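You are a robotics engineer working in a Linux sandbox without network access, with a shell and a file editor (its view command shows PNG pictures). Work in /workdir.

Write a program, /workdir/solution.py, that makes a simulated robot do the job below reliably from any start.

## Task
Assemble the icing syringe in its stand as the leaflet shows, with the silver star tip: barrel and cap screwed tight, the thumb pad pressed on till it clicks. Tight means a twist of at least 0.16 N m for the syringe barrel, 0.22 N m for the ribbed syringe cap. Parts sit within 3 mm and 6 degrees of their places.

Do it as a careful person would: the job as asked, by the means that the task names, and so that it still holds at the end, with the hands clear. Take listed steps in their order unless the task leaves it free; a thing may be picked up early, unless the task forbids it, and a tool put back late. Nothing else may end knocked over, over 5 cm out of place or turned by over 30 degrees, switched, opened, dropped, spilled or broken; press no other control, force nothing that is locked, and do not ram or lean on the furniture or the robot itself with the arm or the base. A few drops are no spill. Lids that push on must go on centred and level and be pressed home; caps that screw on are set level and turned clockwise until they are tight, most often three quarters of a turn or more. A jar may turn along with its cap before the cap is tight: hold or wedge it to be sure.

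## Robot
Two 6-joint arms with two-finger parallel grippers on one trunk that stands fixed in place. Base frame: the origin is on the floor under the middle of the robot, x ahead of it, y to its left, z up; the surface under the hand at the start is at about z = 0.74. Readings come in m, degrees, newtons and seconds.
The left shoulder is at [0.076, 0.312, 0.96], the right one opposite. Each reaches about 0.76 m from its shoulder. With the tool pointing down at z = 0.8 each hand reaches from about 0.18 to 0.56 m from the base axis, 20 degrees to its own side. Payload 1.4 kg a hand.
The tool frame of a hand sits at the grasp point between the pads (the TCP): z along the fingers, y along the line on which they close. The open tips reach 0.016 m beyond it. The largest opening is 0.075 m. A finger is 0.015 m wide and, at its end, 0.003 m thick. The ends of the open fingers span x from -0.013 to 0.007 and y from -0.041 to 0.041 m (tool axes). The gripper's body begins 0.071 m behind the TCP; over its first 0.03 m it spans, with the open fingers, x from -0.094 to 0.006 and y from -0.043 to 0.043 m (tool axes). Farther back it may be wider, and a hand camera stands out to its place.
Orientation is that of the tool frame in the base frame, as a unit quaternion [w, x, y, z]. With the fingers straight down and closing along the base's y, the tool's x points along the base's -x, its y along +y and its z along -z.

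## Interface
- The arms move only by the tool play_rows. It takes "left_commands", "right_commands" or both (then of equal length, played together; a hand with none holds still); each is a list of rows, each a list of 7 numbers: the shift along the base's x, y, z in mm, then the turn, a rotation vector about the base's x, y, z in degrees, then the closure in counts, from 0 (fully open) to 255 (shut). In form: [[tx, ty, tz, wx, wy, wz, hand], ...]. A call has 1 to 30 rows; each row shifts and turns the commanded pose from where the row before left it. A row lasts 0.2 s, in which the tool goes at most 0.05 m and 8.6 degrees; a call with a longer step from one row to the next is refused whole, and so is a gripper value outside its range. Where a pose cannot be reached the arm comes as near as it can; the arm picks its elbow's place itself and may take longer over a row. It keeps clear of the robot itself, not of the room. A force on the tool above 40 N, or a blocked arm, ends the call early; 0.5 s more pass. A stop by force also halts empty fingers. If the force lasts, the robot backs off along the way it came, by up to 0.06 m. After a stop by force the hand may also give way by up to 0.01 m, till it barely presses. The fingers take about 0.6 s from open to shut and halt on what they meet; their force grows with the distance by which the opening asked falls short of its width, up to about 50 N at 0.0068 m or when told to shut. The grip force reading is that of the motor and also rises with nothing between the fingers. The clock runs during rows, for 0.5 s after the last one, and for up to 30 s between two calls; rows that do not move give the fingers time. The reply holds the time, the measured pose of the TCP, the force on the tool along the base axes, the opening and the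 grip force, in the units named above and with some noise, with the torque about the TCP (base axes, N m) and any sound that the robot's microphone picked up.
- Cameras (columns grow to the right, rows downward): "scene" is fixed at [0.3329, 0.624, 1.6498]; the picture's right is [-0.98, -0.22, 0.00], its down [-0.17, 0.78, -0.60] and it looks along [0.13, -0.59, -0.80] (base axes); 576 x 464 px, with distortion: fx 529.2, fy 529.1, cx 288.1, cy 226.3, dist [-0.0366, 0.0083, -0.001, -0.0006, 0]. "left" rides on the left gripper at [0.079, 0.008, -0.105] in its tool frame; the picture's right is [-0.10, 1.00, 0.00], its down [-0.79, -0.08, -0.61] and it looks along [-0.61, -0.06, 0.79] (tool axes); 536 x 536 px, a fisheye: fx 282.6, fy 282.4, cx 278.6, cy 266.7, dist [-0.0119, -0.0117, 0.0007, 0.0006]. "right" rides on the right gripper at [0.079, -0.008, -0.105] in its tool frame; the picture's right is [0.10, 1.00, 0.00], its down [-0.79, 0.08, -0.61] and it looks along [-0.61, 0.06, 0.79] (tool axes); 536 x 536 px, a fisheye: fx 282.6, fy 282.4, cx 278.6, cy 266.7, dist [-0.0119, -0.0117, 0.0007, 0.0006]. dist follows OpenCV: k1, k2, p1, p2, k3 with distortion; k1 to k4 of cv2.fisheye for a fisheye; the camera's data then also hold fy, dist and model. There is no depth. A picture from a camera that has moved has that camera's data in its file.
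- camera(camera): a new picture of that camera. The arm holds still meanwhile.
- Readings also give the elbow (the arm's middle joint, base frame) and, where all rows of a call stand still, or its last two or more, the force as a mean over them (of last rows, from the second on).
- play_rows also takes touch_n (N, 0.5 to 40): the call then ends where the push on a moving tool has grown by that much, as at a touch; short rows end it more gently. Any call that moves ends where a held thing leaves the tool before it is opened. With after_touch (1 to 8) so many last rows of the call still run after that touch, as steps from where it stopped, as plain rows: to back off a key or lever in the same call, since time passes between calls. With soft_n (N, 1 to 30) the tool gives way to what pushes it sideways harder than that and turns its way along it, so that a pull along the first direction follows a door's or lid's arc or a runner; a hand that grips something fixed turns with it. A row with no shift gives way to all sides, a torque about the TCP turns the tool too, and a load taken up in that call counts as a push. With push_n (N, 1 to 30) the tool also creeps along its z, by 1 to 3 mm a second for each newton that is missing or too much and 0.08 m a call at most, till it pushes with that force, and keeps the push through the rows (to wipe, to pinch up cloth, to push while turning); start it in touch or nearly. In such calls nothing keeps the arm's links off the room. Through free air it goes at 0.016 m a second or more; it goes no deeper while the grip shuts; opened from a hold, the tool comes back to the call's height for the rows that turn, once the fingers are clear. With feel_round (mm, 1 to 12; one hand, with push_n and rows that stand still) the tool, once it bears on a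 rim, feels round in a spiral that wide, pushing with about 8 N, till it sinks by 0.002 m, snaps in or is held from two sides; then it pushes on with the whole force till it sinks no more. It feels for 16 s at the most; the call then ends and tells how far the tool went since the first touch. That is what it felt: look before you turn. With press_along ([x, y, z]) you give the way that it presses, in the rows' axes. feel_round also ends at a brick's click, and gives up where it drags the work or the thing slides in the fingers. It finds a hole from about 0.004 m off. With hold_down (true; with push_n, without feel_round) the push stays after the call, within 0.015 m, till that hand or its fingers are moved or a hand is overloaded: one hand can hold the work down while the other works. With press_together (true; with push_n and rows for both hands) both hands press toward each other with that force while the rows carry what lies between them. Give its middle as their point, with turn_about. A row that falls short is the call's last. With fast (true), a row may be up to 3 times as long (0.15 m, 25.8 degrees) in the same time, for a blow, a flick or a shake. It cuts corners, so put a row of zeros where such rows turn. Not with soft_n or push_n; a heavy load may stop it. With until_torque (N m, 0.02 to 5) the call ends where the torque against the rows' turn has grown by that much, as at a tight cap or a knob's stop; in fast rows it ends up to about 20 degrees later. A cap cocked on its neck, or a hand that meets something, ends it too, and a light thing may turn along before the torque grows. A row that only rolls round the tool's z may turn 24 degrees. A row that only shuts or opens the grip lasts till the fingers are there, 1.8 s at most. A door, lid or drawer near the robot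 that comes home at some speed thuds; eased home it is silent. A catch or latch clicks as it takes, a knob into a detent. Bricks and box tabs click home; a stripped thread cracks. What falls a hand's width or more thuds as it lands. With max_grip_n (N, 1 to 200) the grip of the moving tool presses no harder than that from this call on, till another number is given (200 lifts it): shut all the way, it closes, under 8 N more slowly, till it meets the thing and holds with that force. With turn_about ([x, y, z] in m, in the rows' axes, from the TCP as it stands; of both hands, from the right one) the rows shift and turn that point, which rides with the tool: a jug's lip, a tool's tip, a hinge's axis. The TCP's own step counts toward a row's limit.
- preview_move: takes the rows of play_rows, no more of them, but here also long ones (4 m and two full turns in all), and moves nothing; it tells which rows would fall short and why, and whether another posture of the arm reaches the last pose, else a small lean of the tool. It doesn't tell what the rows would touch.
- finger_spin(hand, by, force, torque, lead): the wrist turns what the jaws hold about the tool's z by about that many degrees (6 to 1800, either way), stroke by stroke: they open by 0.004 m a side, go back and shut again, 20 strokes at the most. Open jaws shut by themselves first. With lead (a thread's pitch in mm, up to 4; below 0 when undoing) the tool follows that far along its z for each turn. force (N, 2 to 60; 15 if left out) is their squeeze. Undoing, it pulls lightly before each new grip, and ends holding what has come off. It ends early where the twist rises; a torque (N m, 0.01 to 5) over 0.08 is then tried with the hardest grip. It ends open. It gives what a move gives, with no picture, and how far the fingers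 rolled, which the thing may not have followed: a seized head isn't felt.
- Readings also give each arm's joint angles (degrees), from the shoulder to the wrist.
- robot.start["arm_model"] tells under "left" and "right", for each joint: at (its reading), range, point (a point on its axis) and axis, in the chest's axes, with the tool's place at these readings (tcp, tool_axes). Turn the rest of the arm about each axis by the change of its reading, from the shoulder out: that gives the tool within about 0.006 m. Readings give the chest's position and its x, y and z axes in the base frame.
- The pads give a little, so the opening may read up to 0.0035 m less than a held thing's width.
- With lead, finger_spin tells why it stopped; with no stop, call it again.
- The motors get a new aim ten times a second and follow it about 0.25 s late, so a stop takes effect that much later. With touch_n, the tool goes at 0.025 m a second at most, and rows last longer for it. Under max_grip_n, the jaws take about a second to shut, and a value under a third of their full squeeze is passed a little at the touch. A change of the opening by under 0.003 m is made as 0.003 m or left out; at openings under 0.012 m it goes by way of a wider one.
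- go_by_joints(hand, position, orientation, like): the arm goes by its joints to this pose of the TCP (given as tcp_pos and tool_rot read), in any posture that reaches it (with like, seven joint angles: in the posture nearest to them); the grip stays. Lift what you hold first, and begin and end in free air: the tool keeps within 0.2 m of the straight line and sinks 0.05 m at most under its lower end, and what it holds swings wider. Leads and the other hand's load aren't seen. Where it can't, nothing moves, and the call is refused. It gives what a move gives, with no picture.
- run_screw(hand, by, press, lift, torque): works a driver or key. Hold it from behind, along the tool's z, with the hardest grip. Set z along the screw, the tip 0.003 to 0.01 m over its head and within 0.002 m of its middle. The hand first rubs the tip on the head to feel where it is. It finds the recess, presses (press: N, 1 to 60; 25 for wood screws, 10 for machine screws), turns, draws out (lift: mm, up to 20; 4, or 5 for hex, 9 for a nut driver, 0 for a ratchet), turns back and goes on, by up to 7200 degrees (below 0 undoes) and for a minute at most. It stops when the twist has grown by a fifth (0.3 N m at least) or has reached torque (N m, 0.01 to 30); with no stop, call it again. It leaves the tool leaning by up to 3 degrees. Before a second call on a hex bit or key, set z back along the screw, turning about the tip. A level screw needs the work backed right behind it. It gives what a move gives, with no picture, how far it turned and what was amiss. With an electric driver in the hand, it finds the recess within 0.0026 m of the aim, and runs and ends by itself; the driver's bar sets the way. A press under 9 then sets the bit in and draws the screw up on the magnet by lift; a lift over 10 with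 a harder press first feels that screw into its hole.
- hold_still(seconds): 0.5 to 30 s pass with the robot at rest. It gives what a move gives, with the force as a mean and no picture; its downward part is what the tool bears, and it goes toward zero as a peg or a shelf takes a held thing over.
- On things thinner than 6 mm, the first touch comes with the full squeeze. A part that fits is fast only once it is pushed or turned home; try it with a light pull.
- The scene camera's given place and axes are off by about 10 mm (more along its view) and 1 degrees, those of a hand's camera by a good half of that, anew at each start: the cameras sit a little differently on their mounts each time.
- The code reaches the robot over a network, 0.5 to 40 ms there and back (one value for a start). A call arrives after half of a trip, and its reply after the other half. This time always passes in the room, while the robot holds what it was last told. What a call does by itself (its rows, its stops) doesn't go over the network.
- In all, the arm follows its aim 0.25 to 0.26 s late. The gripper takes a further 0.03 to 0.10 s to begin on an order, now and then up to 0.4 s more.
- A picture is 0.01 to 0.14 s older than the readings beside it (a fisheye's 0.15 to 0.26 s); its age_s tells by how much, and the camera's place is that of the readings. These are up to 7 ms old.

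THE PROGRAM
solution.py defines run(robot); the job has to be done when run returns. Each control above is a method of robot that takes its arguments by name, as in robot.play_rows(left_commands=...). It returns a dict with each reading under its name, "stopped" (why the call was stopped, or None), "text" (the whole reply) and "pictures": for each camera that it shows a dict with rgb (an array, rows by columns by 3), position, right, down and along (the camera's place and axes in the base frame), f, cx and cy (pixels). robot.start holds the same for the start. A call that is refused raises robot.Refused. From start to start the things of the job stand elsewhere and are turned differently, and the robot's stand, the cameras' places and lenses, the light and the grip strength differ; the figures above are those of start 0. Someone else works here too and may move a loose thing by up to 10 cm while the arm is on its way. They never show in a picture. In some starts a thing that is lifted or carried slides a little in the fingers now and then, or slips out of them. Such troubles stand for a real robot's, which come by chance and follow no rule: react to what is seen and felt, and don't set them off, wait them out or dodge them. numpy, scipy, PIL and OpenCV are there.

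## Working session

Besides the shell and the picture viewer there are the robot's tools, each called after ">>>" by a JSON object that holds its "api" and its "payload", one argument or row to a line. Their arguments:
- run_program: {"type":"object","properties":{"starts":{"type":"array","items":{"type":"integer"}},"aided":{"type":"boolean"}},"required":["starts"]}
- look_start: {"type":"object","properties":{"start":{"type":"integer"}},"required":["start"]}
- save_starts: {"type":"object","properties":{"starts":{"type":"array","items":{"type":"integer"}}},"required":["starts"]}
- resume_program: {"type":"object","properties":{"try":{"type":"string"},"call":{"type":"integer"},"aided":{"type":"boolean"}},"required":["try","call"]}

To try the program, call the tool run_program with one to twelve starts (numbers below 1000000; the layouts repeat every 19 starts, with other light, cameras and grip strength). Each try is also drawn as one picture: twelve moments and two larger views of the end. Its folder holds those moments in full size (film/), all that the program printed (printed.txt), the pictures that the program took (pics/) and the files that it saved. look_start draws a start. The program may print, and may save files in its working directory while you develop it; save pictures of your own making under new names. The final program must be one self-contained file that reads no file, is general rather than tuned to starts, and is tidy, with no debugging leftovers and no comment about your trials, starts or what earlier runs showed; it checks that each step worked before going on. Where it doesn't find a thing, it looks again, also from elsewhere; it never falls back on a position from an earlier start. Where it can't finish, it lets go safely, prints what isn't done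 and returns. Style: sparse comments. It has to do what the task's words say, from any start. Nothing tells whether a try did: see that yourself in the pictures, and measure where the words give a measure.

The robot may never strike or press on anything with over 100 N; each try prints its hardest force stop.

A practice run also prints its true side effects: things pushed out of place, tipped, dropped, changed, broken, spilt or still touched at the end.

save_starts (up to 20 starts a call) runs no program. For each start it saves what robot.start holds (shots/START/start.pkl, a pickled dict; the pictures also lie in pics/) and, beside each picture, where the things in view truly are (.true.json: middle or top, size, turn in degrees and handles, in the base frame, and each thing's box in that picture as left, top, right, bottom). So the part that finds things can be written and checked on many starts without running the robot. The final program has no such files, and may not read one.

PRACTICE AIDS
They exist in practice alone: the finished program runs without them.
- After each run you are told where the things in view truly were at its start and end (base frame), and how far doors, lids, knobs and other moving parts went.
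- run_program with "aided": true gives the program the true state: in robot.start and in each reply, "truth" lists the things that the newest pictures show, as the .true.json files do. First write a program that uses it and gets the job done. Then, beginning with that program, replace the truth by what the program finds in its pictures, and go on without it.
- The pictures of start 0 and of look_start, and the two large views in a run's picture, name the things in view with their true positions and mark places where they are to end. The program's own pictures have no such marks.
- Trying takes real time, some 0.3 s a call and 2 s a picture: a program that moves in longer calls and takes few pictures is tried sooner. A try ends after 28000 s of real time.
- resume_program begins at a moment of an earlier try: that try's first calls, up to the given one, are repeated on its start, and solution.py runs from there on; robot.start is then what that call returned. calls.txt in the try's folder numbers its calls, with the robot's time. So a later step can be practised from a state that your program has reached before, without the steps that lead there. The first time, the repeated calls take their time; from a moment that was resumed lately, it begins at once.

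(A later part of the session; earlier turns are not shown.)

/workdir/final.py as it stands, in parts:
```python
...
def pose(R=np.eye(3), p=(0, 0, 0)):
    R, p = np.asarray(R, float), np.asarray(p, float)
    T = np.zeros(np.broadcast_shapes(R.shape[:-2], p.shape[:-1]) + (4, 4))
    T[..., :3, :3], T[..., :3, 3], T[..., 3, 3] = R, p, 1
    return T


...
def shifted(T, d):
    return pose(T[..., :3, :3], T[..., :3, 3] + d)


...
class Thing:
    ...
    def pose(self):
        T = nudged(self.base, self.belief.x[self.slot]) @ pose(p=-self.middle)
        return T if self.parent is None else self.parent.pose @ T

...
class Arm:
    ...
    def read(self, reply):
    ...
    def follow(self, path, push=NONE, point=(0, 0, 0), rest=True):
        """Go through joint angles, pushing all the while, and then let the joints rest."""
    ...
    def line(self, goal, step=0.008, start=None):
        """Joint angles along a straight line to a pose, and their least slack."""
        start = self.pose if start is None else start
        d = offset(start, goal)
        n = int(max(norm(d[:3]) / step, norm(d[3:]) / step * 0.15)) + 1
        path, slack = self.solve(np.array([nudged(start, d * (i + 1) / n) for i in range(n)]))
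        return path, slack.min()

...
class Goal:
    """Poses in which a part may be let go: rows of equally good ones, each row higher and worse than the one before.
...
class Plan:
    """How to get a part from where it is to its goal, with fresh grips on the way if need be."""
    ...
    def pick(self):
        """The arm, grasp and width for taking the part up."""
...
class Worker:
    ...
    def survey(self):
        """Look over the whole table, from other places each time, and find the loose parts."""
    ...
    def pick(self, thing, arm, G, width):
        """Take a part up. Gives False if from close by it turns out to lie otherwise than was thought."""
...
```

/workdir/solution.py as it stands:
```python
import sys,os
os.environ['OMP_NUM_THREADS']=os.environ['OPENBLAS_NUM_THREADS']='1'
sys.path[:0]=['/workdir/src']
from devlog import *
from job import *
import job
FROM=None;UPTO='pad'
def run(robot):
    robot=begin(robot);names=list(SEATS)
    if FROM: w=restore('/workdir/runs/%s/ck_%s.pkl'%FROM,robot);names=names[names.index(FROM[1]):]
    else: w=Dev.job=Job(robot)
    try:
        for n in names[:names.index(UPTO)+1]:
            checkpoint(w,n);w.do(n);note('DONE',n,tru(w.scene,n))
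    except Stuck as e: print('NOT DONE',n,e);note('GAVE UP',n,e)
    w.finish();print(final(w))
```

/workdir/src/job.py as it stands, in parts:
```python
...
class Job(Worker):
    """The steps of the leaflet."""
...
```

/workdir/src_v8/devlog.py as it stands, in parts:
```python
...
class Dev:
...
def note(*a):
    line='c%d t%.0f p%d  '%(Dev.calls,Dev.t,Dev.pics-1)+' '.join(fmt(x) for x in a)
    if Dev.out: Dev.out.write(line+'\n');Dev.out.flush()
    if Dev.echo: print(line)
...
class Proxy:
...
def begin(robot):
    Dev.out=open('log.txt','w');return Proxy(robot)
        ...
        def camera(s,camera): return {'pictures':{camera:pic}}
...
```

```bash
cd /workdir && for r in runs/062_* runs/061_*; do echo "$r $(grep -h -o 'side effects[^;]*' $r/*.txt | head -1)"; grep -h MODE $r/log.txt | sed 's/^c[0-9]* t[0-9]* p[0-9]*//' | tr '\n' ' ' | cut -c1-420; echo; done; cat x_grip4.py | sed -n 8,40p
```

```text
runs/062_start109 
  MODE J 28.8/6.7 29.5/0.2 30.7/0.0 30.7/0.1 30.7/0.0 30.7/0.1 30.7/0.2 30.7/0.0 30.7/0.1 30.7/0.1 30.7/0.1 30.7/0.1 30.7/0.1 30.7/0.1 30.7/0.1 30.7/0.0 30.7/0.2 30.7/0.1 30.7/0.0 30.7/0.0 30.7/0.0 30.7/0.1 30.7/0.1 30.7/0.0 30.7/0.0 30.7/0.1 30.7/0.1 30.7/0.1 30.7/0.0 30.7/0.2 30.7/0.0 29.5/0.0 30.7/0.0 30.7/0.2 30.7/0.1 30.7/0.0 30.7/0.0 30.7/0.0 30.7/0.1 30.7/0.0 

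runs/062_start112 
  MODE J 29.7/0.0 30.5/0.0 30.5/0.0 30.5/0.0 30.5/0.0 30.5/0.1 30.5/0.0 30.5/0.0 30.5/0.1 30.5/0.1 30.5/0.1 30.5/0.0 30.5/0.2 30.5/0.0 30.5/0.0 30.5/0.0 30.5/0.1 30.5/0.0 30.5/0.2 30.5/0.1 30.5/0.1 30.5/0.0 30.5/0.1 30.5/0.1 30.5/0.2 30.5/0.1 30.5/0.0 30.5/0.0 30.5/0.1 30.5/0.1 30.5/0.1 30.5/0.1 30.5/0.0 30.5/0.0 30.5/0.0 30.5/0.1 30.5/0.0 30.5/0.0 30.5/0.1 30.5/0.0 

runs/062_start52 
  MODE F 29.3/1.6 29.5/1.6 29.6/0.4 29.0/0.1 29.0/0.1 29.0/0.1 29.0/0.0 29.0/0.1 29.0/0.0 29.0/0.0 29.0/0.0 29.0/0.0 29.0/0.0 29.0/0.1 29.0/0.0 29.0/0.0 29.0/0.1 29.0/0.1 29.0/0.1 29.0/0.1 29.0/0.1 29.0/0.1 29.0/0.1 29.0/0.0 29.0/0.1 29.0/0.1 29.0/0.1 29.0/0.1 29.0/0.1 29.0/0.1 29.1/0.1 29.1/0.0 29.1/0.2 29.1/0.0 29.1/0.0 29.1/0.1 29.1/0.0 29.1/0.0 29.1/0.0 29.1/0.0 

runs/062_start71 
  MODE G 29.3/1.1 29.5/0.2 29.6/0.8 27.9/2.3 28.2/1.3 29.4/0.8 29.5/1.1 29.1/0.1 29.1/0.0 29.1/0.0 29.1/0.1 29.1/0.2 29.1/0.1 29.1/0.1 29.1/0.0 29.1/0.0 29.1/0.1 29.1/0.1 29.1/0.1 29.1/0.1 29.1/0.1 29.1/0.1 29.1/0.1 29.1/0.1 29.1/0.0 29.1/0.0 29.1/0.0 29.1/0.1 29.1/0.1 29.1/0.1 29.1/0.0 29.1/0.0 29.1/0.1 29.1/0.1 29.1/0.1 29.1/0.1 29.1/0.1 29.1/0.0 29.1/0.0 29.1/0.1 

runs/062_start74 
  MODE F 29.3/1.1 29.5/1.7 29.5/0.3 30.5/0.0 30.5/0.3 28.3/2.5 29.5/1.4 29.5/0.8 29.7/1.1 28.0/1.8 29.3/1.9 29.5/1.1 29.5/1.2 27.8/2.5 28.0/2.3 29.0/1.4 29.3/1.2 29.5/0.7 29.7/1.4 28.3/2.0 29.5/1.0 29.5/0.9 29.5/0.0 29.5/0.1 29.5/0.1 29.5/0.0 29.5/0.0 29.5/0.1 29.5/0.0 29.5/0.0 29.5/0.0 29.5/0.1 29.5/0.0 29.5/0.1 29.5/0.0 29.5/0.0 29.5/0.2 29.5/0.1 29.5/0.0 29.5/0.1 

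runs/062_start90 
  MODE I 29.2/1.5 29.4/1.0! 29.6/0.9 29.0/0.1 29.0/0.1 29.0/0.1 29.0/0.0 29.0/0.1 29.0/0.1 29.0/0.1 29.0/0.0 29.0/0.0 29.0/0.0 29.0/0.1 29.0/0.0 29.0/0.2 29.0/0.0 29.0/0.0 29.0/0.1 29.0/0.1 29.0/0.1 29.0/0.1 29.0/0.1 29.0/0.0 29.0/0.1 29.0/0.0 29.0/0.0 29.0/0.0 29.0/0.0 29.0/0.1 29.0/0.0 29.0/0.0 29.0/0.2 29.0/0.0 29.0/0.1 29.0/0.1 29.0/0.0 29.0/0.0 29.0/0.0 29.0/0.0 

runs/062_start91 
  MODE I 29.3/1.9! 29.4/1.6 29.5/0.3 28.0/2.6 29.3/1.7 29.5/1.2 28.0/1.8 29.3/1.4! 29.4/0.8 29.5/1.3 28.0/2.6 29.3/1.2! 29.4/0.7 29.5/0.9 28.1/2.6 29.3/0.9 29.5/1.1! 28.1/2.0 29.4/0.6 29.5/0.5 28.0/2.2 29.3/1.7 29.5/1.0 29.7/0.1! 29.7/0.0 29.7/0.2 29.7/0.1 29.7/0.0 29.7/0.1 29.7/0.0 29.7/0.0 29.7/0.0 29.7/0.0 29.7/0.0 29.7/0.1 29.7/0.0 29.7/0.1 29.7/0.0 29.7/0.0 29.7/0.1 

runs/062_start93 
  MODE G 29.3/1.2 29.7/0.1 29.7/0.1 29.7/0.0 29.7/0.0 29.7/0.0 29.7/0.1 29.7/0.0 29.7/0.0 29.7/0.1 29.7/0.1 29.7/0.1 29.7/0.0 29.7/0.1 29.7/0.0 29.7/0.1 29.7/0.1 29.7/0.0 29.7/0.2 29.7/0.0 29.7/0.1 29.7/0.1 29.7/0.1 29.7/0.1 29.7/0.1 29.7/0.0 29.7/0.0 29.7/0.1 29.7/0.0 29.7/0.1 29.7/0.0 29.7/0.2 29.7/0.1 29.7/0.0 29.7/0.1 29.7/0.0 29.7/0.1 29.7/0.1 29.7/0.0 29.7/0.1 

runs/061_start111 
  MODE A 30.0/1.0 30.0/1.0 30.0/0.9 [788] 30.0/1.0 [[32, 32, 62]]   MODE A 30.4/0.7 30.4/1.5 30.4/0.6 [788] 30.4/0.9 [[32, 32, 62]]   MODE A 30.4/0.8 30.4/0.6 30.4/0.9 [788] 30.4/0.6 [[32, 32, 62]]   MODE A 29.6/1.1 29.6/1.1 29.6/1.4 [789] 29.6/1.5 [[32, 32, 62]]   MODE A 30.0/1.4 30.0/0.8 30.0/1.3 [787] 30.0/0.9 [[32, 32, 62]]   MODE A 30.0/0.7 30.0/1.1 30.0/1.0 [789] 30.0/0.7 [[32, 32, 62]]   MODE A 30.0/0.7 30.4/1

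runs/061_start51 
  MODE A 30.1/0.3 30.1/0.6 30.1/1.1 [791] 30.4/1.2 [[32, 32, 62]]   MODE A 26.9/8.1 30.7/0.5 26.2/0.0 [781] 26.2/0.0 [[32, 32, 62]]   MODE A 25.3/0.3 25.3/1.3 25.6/0.6 [790] 25.3/1.1 [[32, 32, 62]]   MODE A 24.6/1.7 25.0/1.4 24.6/1.7 [790] 24.6/1.2 [[32, 32, 62]]   MODE A 24.0/1.7 24.0/1.6 24.0/1.0 [790] 24.0/1.6 [[32, 32, 62]]   MODE A 24.3/1.2 24.3/1.0 24.3/1.6 [790] 24.3/1.3 [[32, 32, 62]]   MODE A 21.8/4.3 21.8/4

runs/061_start52 
  MODE A 30.2/1.1 30.2/0.8 30.2/0.4 [762] 30.2/0.7 [[32, 32, 62]]   MODE A 30.3/1.0 30.3/1.2 29.5/1.0 [756] 29.5/1.1 [[32, 32, 62]]   MODE A 29.6/0.7 29.6/0.8 29.6/1.1 [758] 29.6/1.4 [[32, 32, 62]]   MODE A 26.7/3.1 26.7/3.8 26.7/4.0 [760] 26.8/3.2 [[32, 32, 62]]   MODE A 27.9/6.3 27.3/2.9 27.3/2.7 [757] 27.4/3.0 [[32, 32, 62]]   MODE A 28.5/10.8 27.0/3.1 27.0/2.9 [757] 27.0/3.6 [[32, 32, 62]]   MODE A 26.9/2.6 27.0/

runs/061_start70 
  MODE D 42.0 38.0 35.0 31.4 30.4 30.4/1.2 30.4/0.7 [790] 30.4/0.6 [[32, 32, 62]]   MODE D 42.4 39.3 36.5 32.5 28.7 28.7/1.8 28.7/2.1 [790] 28.7/1.5 [[32, 32, 62]]   MODE D 41.6 37.6 37.6 31.5 31.0 31.0/0.0 28.3/1.7 [790] 28.3/2.3 [[32, 32, 62]]   MODE D 42.4 38.4 35.5 31.4 28.7 28.7/1.4 28.7/1.7 [790] 28.7/1.9 [[32, 32, 62]]   MODE D 42.8 39.7 35.7 31.7 29.1 29.1/4.9 28.3/1.9 [789] 28.3/1.5 [[32, 32, 62]]   MODE D 4

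runs/061_start71 
  MODE D 42.0 38.0 35.0 31.2 30.6 30.6/2.1 30.8/1.2 [765] 30.8/0.9 [[32, 32, 62]]   MODE D 42.9 38.9 34.9 31.9 30.2 30.2/1.4 30.2/0.6 [760] 30.2/1.4 [[32, 32, 62]]   MODE D 43.1 39.1 35.1 31.4 30.7 30.7/1.4 30.6/1.9 [761] 30.7/2.1 [[32, 32, 62]]   MODE D 42.7 38.7 34.7 33.8 30.0 30.0/0.9 30.1/1.9 [760] 30.2/2.5 [[32, 32, 62]]   MODE D 43.1 39.1 35.1 31.3 30.5 30.5/1.3 30.5/0.8 [760] 30.5/0.9 [[32, 32, 62]]   MODE D 4

runs/061_start74 
  MODE A 30.2/0.5 30.2/1.6 30.2/1.5 [764] 30.2/1.0 [[32, 32, 62]]   MODE A 30.2/0.4 30.5/1.6 30.5/1.0 [763] 30.2/0.9 [[32, 32, 62]]   MODE A 30.5/0.9 30.5/0.8 30.7/2.2 [762] 30.5/0.8 [[32, 32, 62]]   MODE A 30.0/1.5 29.7/1.0 29.7/1.1 [767] 30.0/2.8 [[32, 32, 62]]   MODE A 30.2/0.6 30.0/1.2 30.0/1.2 [768] 30.2/1.1 [[32, 32, 62]]   MODE A 28.5/1.9 28.5/1.5 28.5/2.1 [765] 28.5/1.9 [[32, 32, 62]]   MODE A 30.0/1.9 30.0/2

runs/061_start91 
  MODE E 43.0 40.0 36.0 33.0 30.1 30.1/0.0 30.1/0.8 [756] 30.1/0.9 [[32, 32, 62]]   MODE E 43.1 40.0 36.1 33.0 28.4 28.4/1.7 28.3/1.7 [763] 28.4/1.9 [[32, 32, 62]]   MODE E 43.4 39.3 36.4 33.5 28.3 28.3/1.9 28.3/2.2 [762] 28.4/1.9 [[32, 32, 62]]   MODE E 43.4 39.3 36.4 33.5 28.4 28.4/2.1 28.3/1.8 [763] 28.4/2.3 [[32, 32, 62]]   MODE E 43.4 39.3 36.4 33.5 28.3 28.3/1.5 28.3/1.6 [761] 28.4/1.8 [[32, 32, 62]]   MODE E 4

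runs/061_start93 
  MODE E 43.0 40.0 36.0 33.0 28.5 28.5/2.1 28.5/1.5 [765] 28.5/2.2 [[32, 32, 62]]   MODE E 42.4 39.4 36.4 33.4 28.3 28.3/2.1 28.3/1.6 [764] 28.3/1.7 [[32, 32, 62]]   MODE E 43.3 39.3 36.3 33.3 31.2 31.2/0.1 30.4/1.6 [756] 31.0/0.2 [[32, 32, 62]]   MODE E 43.0 40.0 36.0 33.0 30.1 30.1/0.0 30.1/0.1 [756] 30.1/0.2 [[32, 32, 62]]   MODE E 43.0 40.0 36.2 33.1 30.1 30.1/0.1 30.1/0.2 [756] 30.1/0.0 [[32, 32, 62]]   MODE E 4

MODES={51:'A',52:'A',111:'A',74:'A',70:'D',71:'D',93:'E',91:'E'}
def run(robot):
    mode=MODES[int(os.getcwd().split('start')[-1])]
    robot=begin(robot);w=Job(robot);w.survey();roll=w.scene['roll']
    def state(arm): return '%.1f/%.1f'%(arm.gap*1e3,arm.reply[arm.side+'_grasp_force'])+'!'*bool(arm.reply['stopped'])
    def size(): return [np.round(np.array(t['size'])*1e3).astype(int).tolist() for t in Dev.last['truth'] if 'roll' in t['name']]
    def take_hold(arm,thing):
        here=arm.pose
        for k in range(30):
            arm.set_gap(0.046);out=[]
            if mode=='A':
                arm.set_gap(0,1);out.append(state(arm))
                arm.set_gap(arm.gap-0.0005,1);out.append(state(arm))
            else:
                for g in np.arange(4,-1,-1)*0.0032+0.03:
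                    arm.set_gap(g,1 if mode=='D' else 200);out.append('%.1f'%(arm.gap*1e3))
                out.append(state(arm))
            arm.follow(arm.line(shifted(here,0.01*Z),0.004)[0]);out.append(state(arm))
            out.append([round(t['centre'][2]*1e3) for t in Dev.last['truth'] if 'roll' in t['name']])
            arm.follow(arm.line(here,0.004)[0]);out.append(state(arm))
            note('MODE',mode,*out,size())
        arm.set_gap(0.046)
        raise Done
    w.take_hold=take_hold
    arm,G,width=Plan(w.scene,roll,Goal(pose(p=[.28,-.04,.88])[None,None],0.06)).pick()
    with suppress(Done): w.pick(roll,arm,G,width)
```

```bash
cd /workdir && ls runs | grep -E "^05[345]"; for r in runs/055_*; do echo "-- $r"; awk '/checkpoint.*roll/{f=1} /checkpoint.*plunger/{f=0} f' $r/log.txt | grep -E "pick |  gap|shut|in hand|STUCK|RETRY|wriggled|TEXT" | cut -c1-150 | head -8; done; grep -h MODE runs/060_*/log.txt | cut -c1-130 | head -24
```

```text
053_start51
053_start52
053_start75
053_start76
053_start77
053_start81
054_start51
054_start52
054_start77
055_start51
055_start52
055_start74
055_start77
-- runs/055_start51
-- runs/055_start52
-- runs/055_start74
-- runs/055_start77
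c57 t108 p19  MODE 0.03 h36 b24 28.9/2.1 30.0/0.8 28.9/1.9 30.0/1.1 | 30.0/0.7 30.0/0.0 30.0/1.2 [-0.0 -0.0 0.0 | 0.0 0.0 0.0]
c93 t150 p27  MODE 0.03 h36 b24 28.9/2.2 30.0/1.1 28.5/2.0 29.6/1.6 | 29.6/1.6 29.6/1.1 29.6/1.4 [-0.0 -0.0 0.0 | 0.0 0.0 0.0]
c134 t194 p35  MODE 0.0294 h45 b12 28.5/2.1 28.5/2.1 28.1/2.4 29.3/1.1 | 29.3/1.3 29.3/1.2 29.3/1.5 [-0.0 -0.0 0.2 | -0.0 0.1 -0.0
c179 t239 p43  MODE 0.0294 h45 b12 28.5/1.6 28.1/1.7 29.3/1.5 29.6/1.2 | 29.6/1.0 29.6/0.6 29.6/0.9 [-0.0 -0.0 0.1 | -0.0 0.1 -0.0
c214 t281 p51  MODE 0.03 h36 b24 29.6/0.8 30.0/1.0 28.9/2.2 30.0/1.0 | 30.0/0.9 30.0/0.7 30.0/1.4 [-0.0 -0.0 0.0 | 0.0 -0.0 0.0]
c79 t151 p28  MODE 0.03 h36 b24 30.1/1.2 29.8/0.0 29.8/0.1 29.8/0.0 | the roll is not where it was 29.8/0.1
c135 t255 p45  MODE 0.03 h36 b24 30.1/0.5 30.1/0.8 31.4/0.1 31.4/0.1 | 30.4/0.9 30.4/0.1 30.4/0.1 the roll is not where it was 30.
c168 t329 p57  MODE 0.0294 h36 b24 the roll is not where it was 46.4/0.1
c197 t392 p67  MODE 0.0294 h36 b24 the roll is not where it was 46.4/0.1
c230 t464 p79  MODE 0.03 h29 b24 the roll is not where it was 46.4/0.1
c56 t110 p19  MODE 0.03 h20 b120 30.2/1.2 28.3/1.6 28.2/1.8 28.2/2.3 | 28.2/2.0 28.2/2.1 28.2/1.7 [-0.0 -0.1 0.1 | -0.0 -0.2 -0.1]
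c114 t200 p36  MODE 0.03 h20 b120 29.8/0.0 29.8/0.1 29.8/0.1 29.8/0.1 | the roll is not where it was 29.8/0.1
c173 t300 p52  MODE 0.0294 h20 b120 29.8/0.0 29.8/0.0 29.8/0.1 29.8/0.0 | the roll is not where it was 29.8/0.0
c205 t379 p63  MODE 0.0294 h20 b120 the roll is not where it was 45.8/0.1
c232 t441 p71  MODE 0.03 h34 b120 the roll is not where it was 45.8/0.0
c54 t112 p19  MODE 0.03 h20 b120 30.0/0.8 30.2/1.2 28.5/1.7 28.3/1.4 | 28.3/2.5 28.3/2.0 28.3/2.2 [-0.1 -0.0 0.1 | 0.0 0.1 0.0]
c90 t154 p27  MODE 0.03 h20 b120 28.5/2.2 28.5/2.6 28.3/2.2 28.5/1.8 | 28.5/1.8 28.5/1.9 28.5/1.7 [-0.1 -0.1 0.2 | 0.1 0.1 -0.0]
c150 t247 p44  MODE 0.0294 h20 b120 29.5/1.1 29.0/0.2 29.0/0.1 29.0/0.6 | the roll is not where it was 29.0/0.0
c213 t350 p64  MODE 0.0294 h20 b120 29.0/0.2 29.0/0.4 29.0/0.1 29.0/0.0 | the roll is not where it was 29.0/0.0
c248 t422 p76  MODE 0.03 h22 b119 the roll is not where it was
c51 t117 p20  MODE 0.03 h36 b24 the roll is not where it was
c109 t217 p36  MODE 0.03 h36 b24 30.2/0.0 30.2/0.1 30.2/0.0 30.2/0.0 | the roll is not where it was 30.2/0.0
c143 t296 p48  MODE 0.0294 h44 b36 the roll is not where it was 46.3/0.0
c173 t365 p58  MODE 0.0294 h44 b36 the roll is not where it was 46.3/0.2
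```

```bash
cd /workdir && for r in runs/053_* runs/054_* runs/055_*; do echo "-- $r"; ls $r | tr '\n' ' ' | cut -c1-100; echo; grep -E "MODE|pick roll|  gap|shut|in hand|STUCK|TEXT" $r/log.txt | cut -c1-190 | head -7; done | head -110
```

```text
-- runs/053_start51
calls.txt film film.png follow.pkl log.txt ov pics printed.txt solution.py 

-- runs/053_start52
calls.txt film film.png follow.pkl log.txt ov pics printed.txt solution.py 

-- runs/053_start75
calls.txt film film.png follow.pkl log.txt ov pics printed.txt solution.py 

-- runs/053_start76
calls.txt film film.png follow.pkl log.txt ov pics printed.txt solution.py 

-- runs/053_start77
calls.txt film film.png follow.pkl log.txt ov pics printed.txt solution.py 

-- runs/053_start81
calls.txt film film.png follow.pkl log.txt ov pics printed.txt solution.py 

-- runs/054_start51
calls.txt film film.png follow.pkl log.txt ov pics printed.txt solution.py 

c36 t79 p14    gap 0.0288 0.032 2.3
c38 t81 p15    in hand [-0.2 -0.2 0.2 | 0.2 0.1 -0.0] gap 0.0288 up 0.02904
c49 t97 p19  MODE (0.0285, 3) 28.8/2.3 28.8/1.7 28.8/1.7 28.8/1.5 [0.0 -0.0 -0.0 | 0.0 -0.0 0.1]
c57 t106 p22    gap 0.0298 0.032 0.8
c59 t108 p23    in hand [0.8 -0.3 0.2 | 0.3 -0.2 -0.1] gap 0.0298 up 0.02933
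c70 t124 p27  MODE (0, 1) 29.8/0.8 29.8/1.0 29.8/0.8 29.8/1.0 [0.0 0.0 -0.1 | -0.0 -0.0 0.1]
c78 t133 p30    gap 0.0304 0.032 1.9
-- runs/054_start52
calls.txt film film.png follow.pkl log.txt ov pics printed.txt solution.py 

c30 t77 p14     TEXT play_rows stopped in row 1 (left hand): the held thing left the tool; the commanded pose is now the measured one stopped in row 1 (left hand): the held thing left the to
c31 t78 p14    gap 0.0283 0.032 0
c33 t80 p15    in hand [3.5 -1.2 -6.4 | -0.7 61.1 -0.6] gap 0.0283 up 0.007621
c35 t84 p16    in hand [15.8 -2.3 10.0 | -2.1 67.0 -1.3] gap 0.0283 up 0.01582
c43 t98 p17  MODE (0.0285, 3) 28.3/0.0 the roll is not where it was 28.3/0.1
c63 t134 p21  MODE (0.028, 200) the roll is not where it was 46.3/0.0
c75 t155 p23  MODE (0.0275, 3) the roll is not where it was 46.3/0.0
-- runs/054_start77
calls.txt film film.png follow.pkl log.txt ov pics printed.txt solution.py 

c30 t74 p14    gap 0.0281 0.032 0.2
c32 t76 p15    in hand [18.3 -0.2 22.0 | 0.3 -0.2 -0.2] gap 0.0283 up 0.0003308
c34 t79 p16    in hand [18.5 -0.1 22.2 | 0.2 -0.0 -0.0] gap 0.0283 up 0.02869
c45 t95 p20  MODE (0.0285, 3) 28.1/0.2 28.3/0.3 28.3/0.5 28.3/0.7 [0.1 0.0 0.5 | -0.0 -0.1 0.0]
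c59 t112 p23    gap 0.0257 0.032 2
c61 t114 p24    in hand [-1.0 0.0 0.6 | -0.0 -0.2 0.0] gap 0.0257 up 0.02986
c72 t130 p28  MODE (0, 1) 25.7/2.0 25.7/1.4 25.7/2.2 25.7/1.8 [1.1 0.0 2.8 | 0.0 -0.4 0.0]
-- runs/055_start51
calls.txt film film.png follow.pkl log.txt ov pics printed.txt solution.py 

c32 t80 p14     TEXT play_rows stopped in row 1 (left hand): the held thing left the tool; the commanded pose is now the measured one stopped in row 1 (left hand): the held thing left the to
c33 t81 p14    gap 0.0269 0.032 0.1
c35 t83 p15    in hand [0.1 -0.6 -0.1 | 0.8 -0.4 -0.3] gap 0.0269 up 0.03124
c47 t104 p19  MODE (0.0335, 0.0302, 0.0268) 33.9/0.0 30.1/1.3 26.9/0.1 26.9/0.2 26.9/0.1 26.9/0.1 [15.0 0.1 27.7 | -0.2 0.5 0.2]
c57 t119 p22    gap 0.0269 0.032 0.1
c59 t121 p23    in hand [14.9 0.0 28.3 | -0.2 0.1 0.3] gap 0.0269 up 0.0006713
c61 t124 p24    in hand [27.6 0.5 54.1 | -0.3 -2.8 0.5] gap 0.0269 up 0.002882
-- runs/055_start52
calls.txt film film.png follow.pkl log.txt ov pics printed.txt solution.py 

c32 t79 p14     TEXT play_rows stopped in row 1 (left hand): the held thing left the tool; the commanded pose is now the measured one stopped in row 1 (left hand): the held thing left the to
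c33 t80 p14    gap 0.0267 0.032 4.1
c35 t82 p15    in hand [0.6 -0.0 1.1 | -0.0 -0.2 -0.1] gap 0.0267 up 0.02702
c46 t98 p19  MODE (0.0335, 0.0302, 0.0268) 34.1/0.0 30.2/1.2 26.7/4.1 26.7/4.5 26.7/3.7 26.7/4.7 [0.0 -0.1 -0.0 | -0.0 -0.0 -0.1]
c55 t110 p22    gap 0.0269 0.032 3.6
c57 t112 p23    in hand [0.6 -0.0 0.5 | -0.0 -0.4 0.0] gap 0.027 up 0.02826
c58 t115 p23     TEXT play_rows stopped in row 9 (left hand): the held thing left the tool; the commanded pose is now the measured one stopped in row 9 (left hand): the held thing left the t
-- runs/055_start74
calls.txt film film.png follow.pkl log.txt ov pics printed.txt solution.py 

c34 t87 p14     TEXT play_rows stopped in row 1 (left hand): the held thing left the tool; the commanded pose is now the measured one stopped in row 1 (left hand): the held thing left the to
c35 t88 p14    gap 0.0267 0.032 3.4
c37 t89 p15    in hand [0.6 -0.1 1.3 | 0.0 -0.9 -0.1] gap 0.0267 up 0.02832
c48 t106 p19  MODE (0.0335, 0.0302, 0.0268) 34.0/0.2 30.0/1.0 26.7/3.4 26.7/4.0 26.7/3.3 26.7/3.1 [-0.0 -0.0 0.0 | 0.1 -0.0 -0.0]
c58 t118 p22    gap 0.027 0.032 2.4
c60 t120 p23    in hand [0.7 -0.1 0.8 | -0.0 -0.3 -0.0] gap 0.027 up 0.02907
c71 t135 p27  MODE (0.0335, 0.0302, 0.0268) 33.8/0.1 31.5/0.1 27.0/2.4 27.0/3.1 27.0/3.2 27.0/3.1 [-0.0 -0.0 -0.1 | -0.1 0.1 -0.0]
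-- runs/055_start77
calls.txt film film.png follow.pkl log.txt ov pics printed.txt solution.py 

c32 t77 p14    gap 0.0265 0.032 4.8
c34 t79 p15    in hand [-0.3 -0.0 0.0 | 0.1 0.6 0.1] gap 0.0265 up 0.02871
c46 t101 p19  MODE (0.0335, 0.0302, 0.0268) 34.1/0.0 30.2/1.2 26.5/4.8 26.5/4.2 26.5/4.3 26.5/4.4 [0.0 0.0 0.0 | 0.1 0.1 0.1]
c56 t114 p22     TEXT play_rows stopped in row 1 (left hand): the held thing left the tool; the commanded pose is now the measured one stopped in row 1 (left hand): the held thing left the t
c57 t115 p22    gap 0.0255 0.032 2.4
c59 t117 p23    in hand [2.0 -0.0 0.2 | 0.1 0.5 0.1] gap 0.0255 up 0.02886
c71 t135 p27  MODE (0.0335, 0.0302, 0.0268) 33.3/0.0 30.7/0.1 25.5/2.4 25.5/3.5 25.5/3.0 25.5/3.0 [0.1 0.0 -0.0 | 0.0 0.1 0.1]
```

```bash
cd /workdir && cat > x_grip6.py <<'E'
import sys,os,time
os.environ['OMP_NUM_THREADS']=os.environ['OPENBLAS_NUM_THREADS']='1'
sys.path[:0]=['/workdir/src']
from devlog import *
from job import *
import job,work
class Done(Exception): pass
def run(robot):
    raw=robot;robot=begin(robot);w=Job(robot);w.survey();roll=w.scene['roll']
    plain=Arm.set_gap
    def poll(arm):
        r=raw.preview_move(**{arm.side+'_commands':[[0]*6+[arm.closure]]})
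        if arm.side+'_finger_gap' not in r:
            if not hasattr(poll,'said'): poll.said=note('PREVIEW',list(r),r.get('text','')[:300])
            r=raw.camera(camera=arm.side)
        return r
    def trace(arm,tag,seconds):
        t0=arm.reply['t'];out=['0:%.1f/%.1f'%(arm.gap*1e3,arm.reply[arm.side+'_grasp_force'])]
        for _ in range(45):
            time.sleep(0.03);r=poll(arm)
            out.append('%.2f:%.1f/%.1f'%(r['t']-t0,r[arm.side+'_finger_gap']*1e3,r[arm.side+'_grasp_force']))
            if r['t']-t0>seconds: break
        note('TRACE',tag,*out)
    def set_gap(arm,gap,newtons=200):
        if gap: return plain(arm,gap,newtons)
        for n in (1,4,1,4):
            plain(arm,0.046);arm.closure=255
            arm.read(robot.play_rows(**{arm.side+'_commands':[[0,0,0.3,0,0,0,255]]},max_grip_n=n))
            trace(arm,n,2.2)
            arm.read(robot.play_rows(**{arm.side+'_commands':[[0,0,-0.3,0,0,0,255]]}))
            trace(arm,'on',0.5)
        plain(arm,0.046)
        raise Done
    Arm.set_gap=set_gap
    arm,G,width=Plan(w.scene,roll,Goal(pose(p=[.28,-.04,.88])[None,None],0.06)).pick()
    with suppress(Done): w.pick(roll,arm,G,width)
E
cp x_grip6.py solution.py
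```

```text
(no output)
```

>>> {"api": "run_program", "payload": {
  "starts": [115,77],
  "aided": true
}}

```text
start 115: the program crashed; ended at 79 s after 35 calls; force stops 0; side effects: syringe cream is still touched; picture: runs/064_start115/film.png
truly, at the start (base frame, m): syringe stand middle [0.507, 0.015, 0.782], turned -179.0 degrees; six-sided syringe nose middle [0.573, 0.199, 0.765], turned 12.0 degrees; collared star tip middle [0.477, 0.221, 0.776], turned 9.0 degrees; chilled buttercream roll middle [0.562, 0.369, 0.781], turned -111.0 degrees; syringe plunger middle [0.515, -0.355, 0.792], turned 176.0 degrees; winged finger grip middle [0.559, -0.204, 0.754], turned -79.0 degrees; syringe barrel middle [0.46, 0.32, 0.772], turned 109.0 degrees; ribbed syringe cap middle [0.522, -0.3, 0.758], turned -90.0 degrees; thumb pad middle [0.59, -0.324, 0.76], turned -45.0 degrees; collared plain tip middle [0.522, 0.237, 0.781], turned -90.0 degrees
truly, at the end (base frame, m): syringe stand middle [0.507, 0.015, 0.782], turned -179.0 degrees; six-sided syringe nose middle [0.573, 0.199, 0.765], turned 12.0 degrees; collared star tip middle [0.477, 0.221, 0.776], turned 9.0 degrees; chilled buttercream roll middle [0.563, 0.368, 0.781], turned -110.0 degrees; syringe plunger middle [0.515, -0.355, 0.792], turned 176.0 degrees; winged finger grip middle [0.559, -0.204, 0.754], turned -79.0 degrees; syringe barrel middle [0.458, 0.322, 0.772], turned 116.0 degrees; ribbed syringe cap middle [0.522, -0.3, 0.758], turned -90.0 degrees; thumb pad middle [0.59, -0.324, 0.76], turned -45.0 degrees; collared plain tip middle [0.522, 0.237, 0.781], turned -90.0 degrees; syringe parts board middle [0.522, 0.0, 0.763], turned -90.0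 degrees
Traceback (most recent call last):
  File "solution.py", line 36, in run
    with suppress(Done): w.pick(roll,arm,G,width)
                         ~~~~~~^^^^^^^^^^^^^^^^^^
  File "/workdir/src/work.py", line 131, in pick
    arm.set_gap(0, SQUEEZE.get(thing.name, 25))
    ~~~~~~~~~~~^^^^^^^^^^^^^^^^^^^^^^^^^^^^^^^^
  File "solution.py", line 29, in set_gap
    trace(arm,n,2.2)
    ~~~~~^^^^^^^^^^^
  File "solution.py", line 21, in trace
    out.append('%.2f:%.1f/%.1f'%(r['t']-t0,r[arm.side+'_finger_gap']*1e3,r[arm.side+'_grasp_force']))
                                 ~^^^^^
KeyError: 't'

start 77: the program crashed; ended at 78 s after 35 calls; force stops 0; side effects: syringe cream is still touched; picture: runs/064_start77/film.png
truly, at the start (base frame, m): syringe stand middle [0.507, 0.015, 0.782], turned -179.0 degrees; six-sided syringe nose middle [0.573, 0.199, 0.765], turned 12.0 degrees; collared star tip middle [0.477, 0.221, 0.776], turned 9.0 degrees; chilled buttercream roll middle [0.562, 0.369, 0.781], turned -111.0 degrees; syringe plunger middle [0.515, -0.355, 0.792], turned 176.0 degrees; winged finger grip middle [0.559, -0.204, 0.754], turned -79.0 degrees; syringe barrel middle [0.46, 0.32, 0.772], turned 109.0 degrees; ribbed syringe cap middle [0.522, -0.3, 0.758], turned -90.0 degrees; thumb pad middle [0.59, -0.324, 0.76], turned -45.0 degrees; collared plain tip middle [0.522, 0.237, 0.781], turned -90.0 degrees
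truly, at the end (base frame, m): syringe stand middle [0.507, 0.015, 0.782], turned -179.0 degrees; six-sided syringe nose middle [0.573, 0.199, 0.765], turned 12.0 degrees; collared star tip middle [0.477, 0.221, 0.776], turned 9.0 degrees; chilled buttercream roll middle [0.562, 0.369, 0.781], turned -111.0 degrees; syringe plunger middle [0.515, -0.355, 0.792], turned 176.0 degrees; winged finger grip middle [0.559, -0.204, 0.754], turned -79.0 degrees; syringe barrel middle [0.458, 0.322, 0.772], turned 116.0 degrees; ribbed syringe cap middle [0.522, -0.3, 0.758], turned -90.0 degrees; thumb pad middle [0.59, -0.324, 0.76], turned -45.0 degrees; collared plain tip middle [0.522, 0.237, 0.781], turned -90.0 degrees; syringe parts board middle [0.522, 0.0, 0.763], turned -90.0 degrees
Traceback (most recent call last):
  File "solution.py", line 36, in run
    with suppress(Done): w.pick(roll,arm,G,width)
                         ~~~~~~^^^^^^^^^^^^^^^^^^
  File "/workdir/src/work.py", line 131, in pick
    arm.set_gap(0, SQUEEZE.get(thing.name, 25))
    ~~~~~~~~~~~^^^^^^^^^^^^^^^^^^^^^^^^^^^^^^^^
  File "solution.py", line 29, in set_gap
    trace(arm,n,2.2)
    ~~~~~^^^^^^^^^^^
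  File "solution.py", line 21, in trace
    out.append('%.2f:%.1f/%.1f'%(r['t']-t0,r[arm.side+'_finger_gap']*1e3,r[arm.side+'_grasp_force']))
                                 ~^^^^^
KeyError: 't'
```

```bash
cd /workdir && grep PREVIEW runs/064_start115/log.txt | cut -c1-600; cat runs/064_start115/printed.txt | head -3; python - <<'E'
s=open('/workdir/x_grip6.py').read()
s=s.replace("if arm.side+'_finger_gap' not in r:","if 't' not in r:")
open('/workdir/x_grip6.py','w').write(s)
E
cp x_grip6.py solution.py
```

```text
c33 t79 p14  PREVIEW ['stopped', 'text', 'every row is in reach', 'truth', 'pictures'] every row is in reach
Traceback (most recent call last):
```

```bash
cd /workdir && python - <<'E'
s=open('/workdir/x_grip6.py').read()
i=s.index("    def poll(arm):");j=s.index("    def trace(")
s=s[:i]+'''    def poll(arm):
        r=raw.camera(camera='scene')
        note('KEYS',list(r),r.get('text','')[:300],{k:v for k,v in r['pictures']['scene'].items() if k!='rgb'})
        raise Done
'''+s[j:]
open('/workdir/x_grip6.py','w').write(s)
E
python - <<'E'
import pickle,glob
print(open(glob.glob('/workdir/runs/064_start115/pics/*left.json')[-1]).read()[:700])
E
```

```text
{"position": [0.4405, 0.3384, 0.8628], "right": [-0.2076, 0.9777, 0.0326], "down": [0.4607, 0.0684, 0.8849], "along": [0.8629, 0.1988, -0.4646], "f": 282.6, "cx": 278.6, "cy": 266.7, "fy": 282.4, "dist": [-0.0119, -0.0117, 0.0007, 0.0006], "model": "fisheye", "age_s": 0.187}
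```

```bash
cd /workdir && cat > solution.py <<'E'
import time
def run(robot):
    r=robot.play_rows(left_commands=[[0,0,0.3,0,0,0,255]],max_grip_n=4)
    print(r['t'],r['left_finger_gap'],r['left_grasp_force'])
    for i in range(3):
        time.sleep(0.05)
        r=robot.camera(camera='left')
        print(list(r),r['text'][:200])
E
```

```text
(no output)
```

>>> {"api": "run_program", "payload": {
  "starts": [77],
  "aided": true
}}

```text
start 77: the program ran to its end; ended at 5 s after 4 calls; force stops 0; side effects: none; picture: runs/065_start77/film.png
truly, at the start (base frame, m): syringe stand middle [0.507, 0.015, 0.782], turned -179.0 degrees; six-sided syringe nose middle [0.573, 0.199, 0.765], turned 12.0 degrees; collared star tip middle [0.477, 0.221, 0.776], turned 9.0 degrees; chilled buttercream roll middle [0.562, 0.369, 0.781], turned -111.0 degrees; syringe plunger middle [0.515, -0.355, 0.792], turned 176.0 degrees; winged finger grip middle [0.559, -0.204, 0.754], turned -79.0 degrees; syringe barrel middle [0.46, 0.32, 0.772], turned 109.0 degrees; ribbed syringe cap middle [0.522, -0.3, 0.758], turned -90.0 degrees; thumb pad middle [0.59, -0.324, 0.76], turned -45.0 degrees; collared plain tip middle [0.522, 0.237, 0.781], turned -90.0 degrees
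truly, at the end (base frame, m): syringe stand middle [0.507, 0.015, 0.782], turned -179.0 degrees; six-sided syringe nose middle [0.573, 0.199, 0.765], turned 12.0 degrees; collared star tip middle [0.477, 0.221, 0.776], turned 9.0 degrees; chilled buttercream roll middle [0.562, 0.369, 0.781], turned -111.0 degrees; syringe plunger middle [0.515, -0.355, 0.792], turned 176.0 degrees; winged finger grip middle [0.559, -0.204, 0.754], turned -79.0 degrees; syringe barrel middle [0.46, 0.32, 0.772], turned 109.0 degrees; ribbed syringe cap middle [0.522, -0.3, 0.758], turned -90.0 degrees; thumb pad middle [0.59, -0.324, 0.76], turned -45.0 degrees; collared plain tip middle [0.522, 0.237, 0.781], turned -90.0 degrees
5.2 0.0 0.1
['stopped', 'text', 'taken', 'truth', 'pictures'] taken
['stopped', 'text', 'taken', 'truth', 'pictures'] taken
['stopped', 'text', 'taken', 'truth', 'pictures'] taken
```

```bash
cd /workdir && cat > x_grip7.py <<'E'
import sys,os,time
os.environ['OMP_NUM_THREADS']=os.environ['OPENBLAS_NUM_THREADS']='1'
sys.path[:0]=['/workdir/src']
from devlog import *
from job import *
import job,work
class Done(Exception): pass
MODES={115:(1,1),116:(1,1),117:(1,1),118:(1,1),134:(4,4),135:(4,4),136:(4,1),137:(4,1)}
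def run(robot):
    first,then=MODES[int(os.getcwd().split('start')[-1])]
    raw=robot;robot=begin(robot);w=Job(robot);w.survey();roll=w.scene['roll']
    plain=Arm.set_gap
    def state(arm): return '%.1f/%.1f'%(arm.gap*1e3,arm.reply[arm.side+'_grasp_force'])+'!'*bool(arm.reply['stopped'])
    def set_gap(arm,gap,newtons=200):
        if gap: return plain(arm,gap,newtons)
        here=arm.pose
        for k in range(60):
            plain(arm,0.046);t=Dev.t
            plain(arm,0,first);out=['%.1fs'%(Dev.t-t),state(arm)]
            if then!=first: plain(arm,0,then);out.append(state(arm))
            arm.follow(arm.line(shifted(here,0.012*Z),0.002)[0]);out.append(state(arm))
            arm.follow(arm.line(here,0.004)[0]);out.append(state(arm))
            note('MODE',first,then,*out)
            if arm.gap<0.0228: break
        plain(arm,0.046)
        raise Done
    Arm.set_gap=set_gap
    arm,G,width=Plan(w.scene,roll,Goal(pose(p=[.28,-.04,.88])[None,None],0.06)).pick()
    with suppress(Done): w.pick(roll,arm,G,width)
E
cp x_grip7.py solution.py
```

```text
(no output)
```

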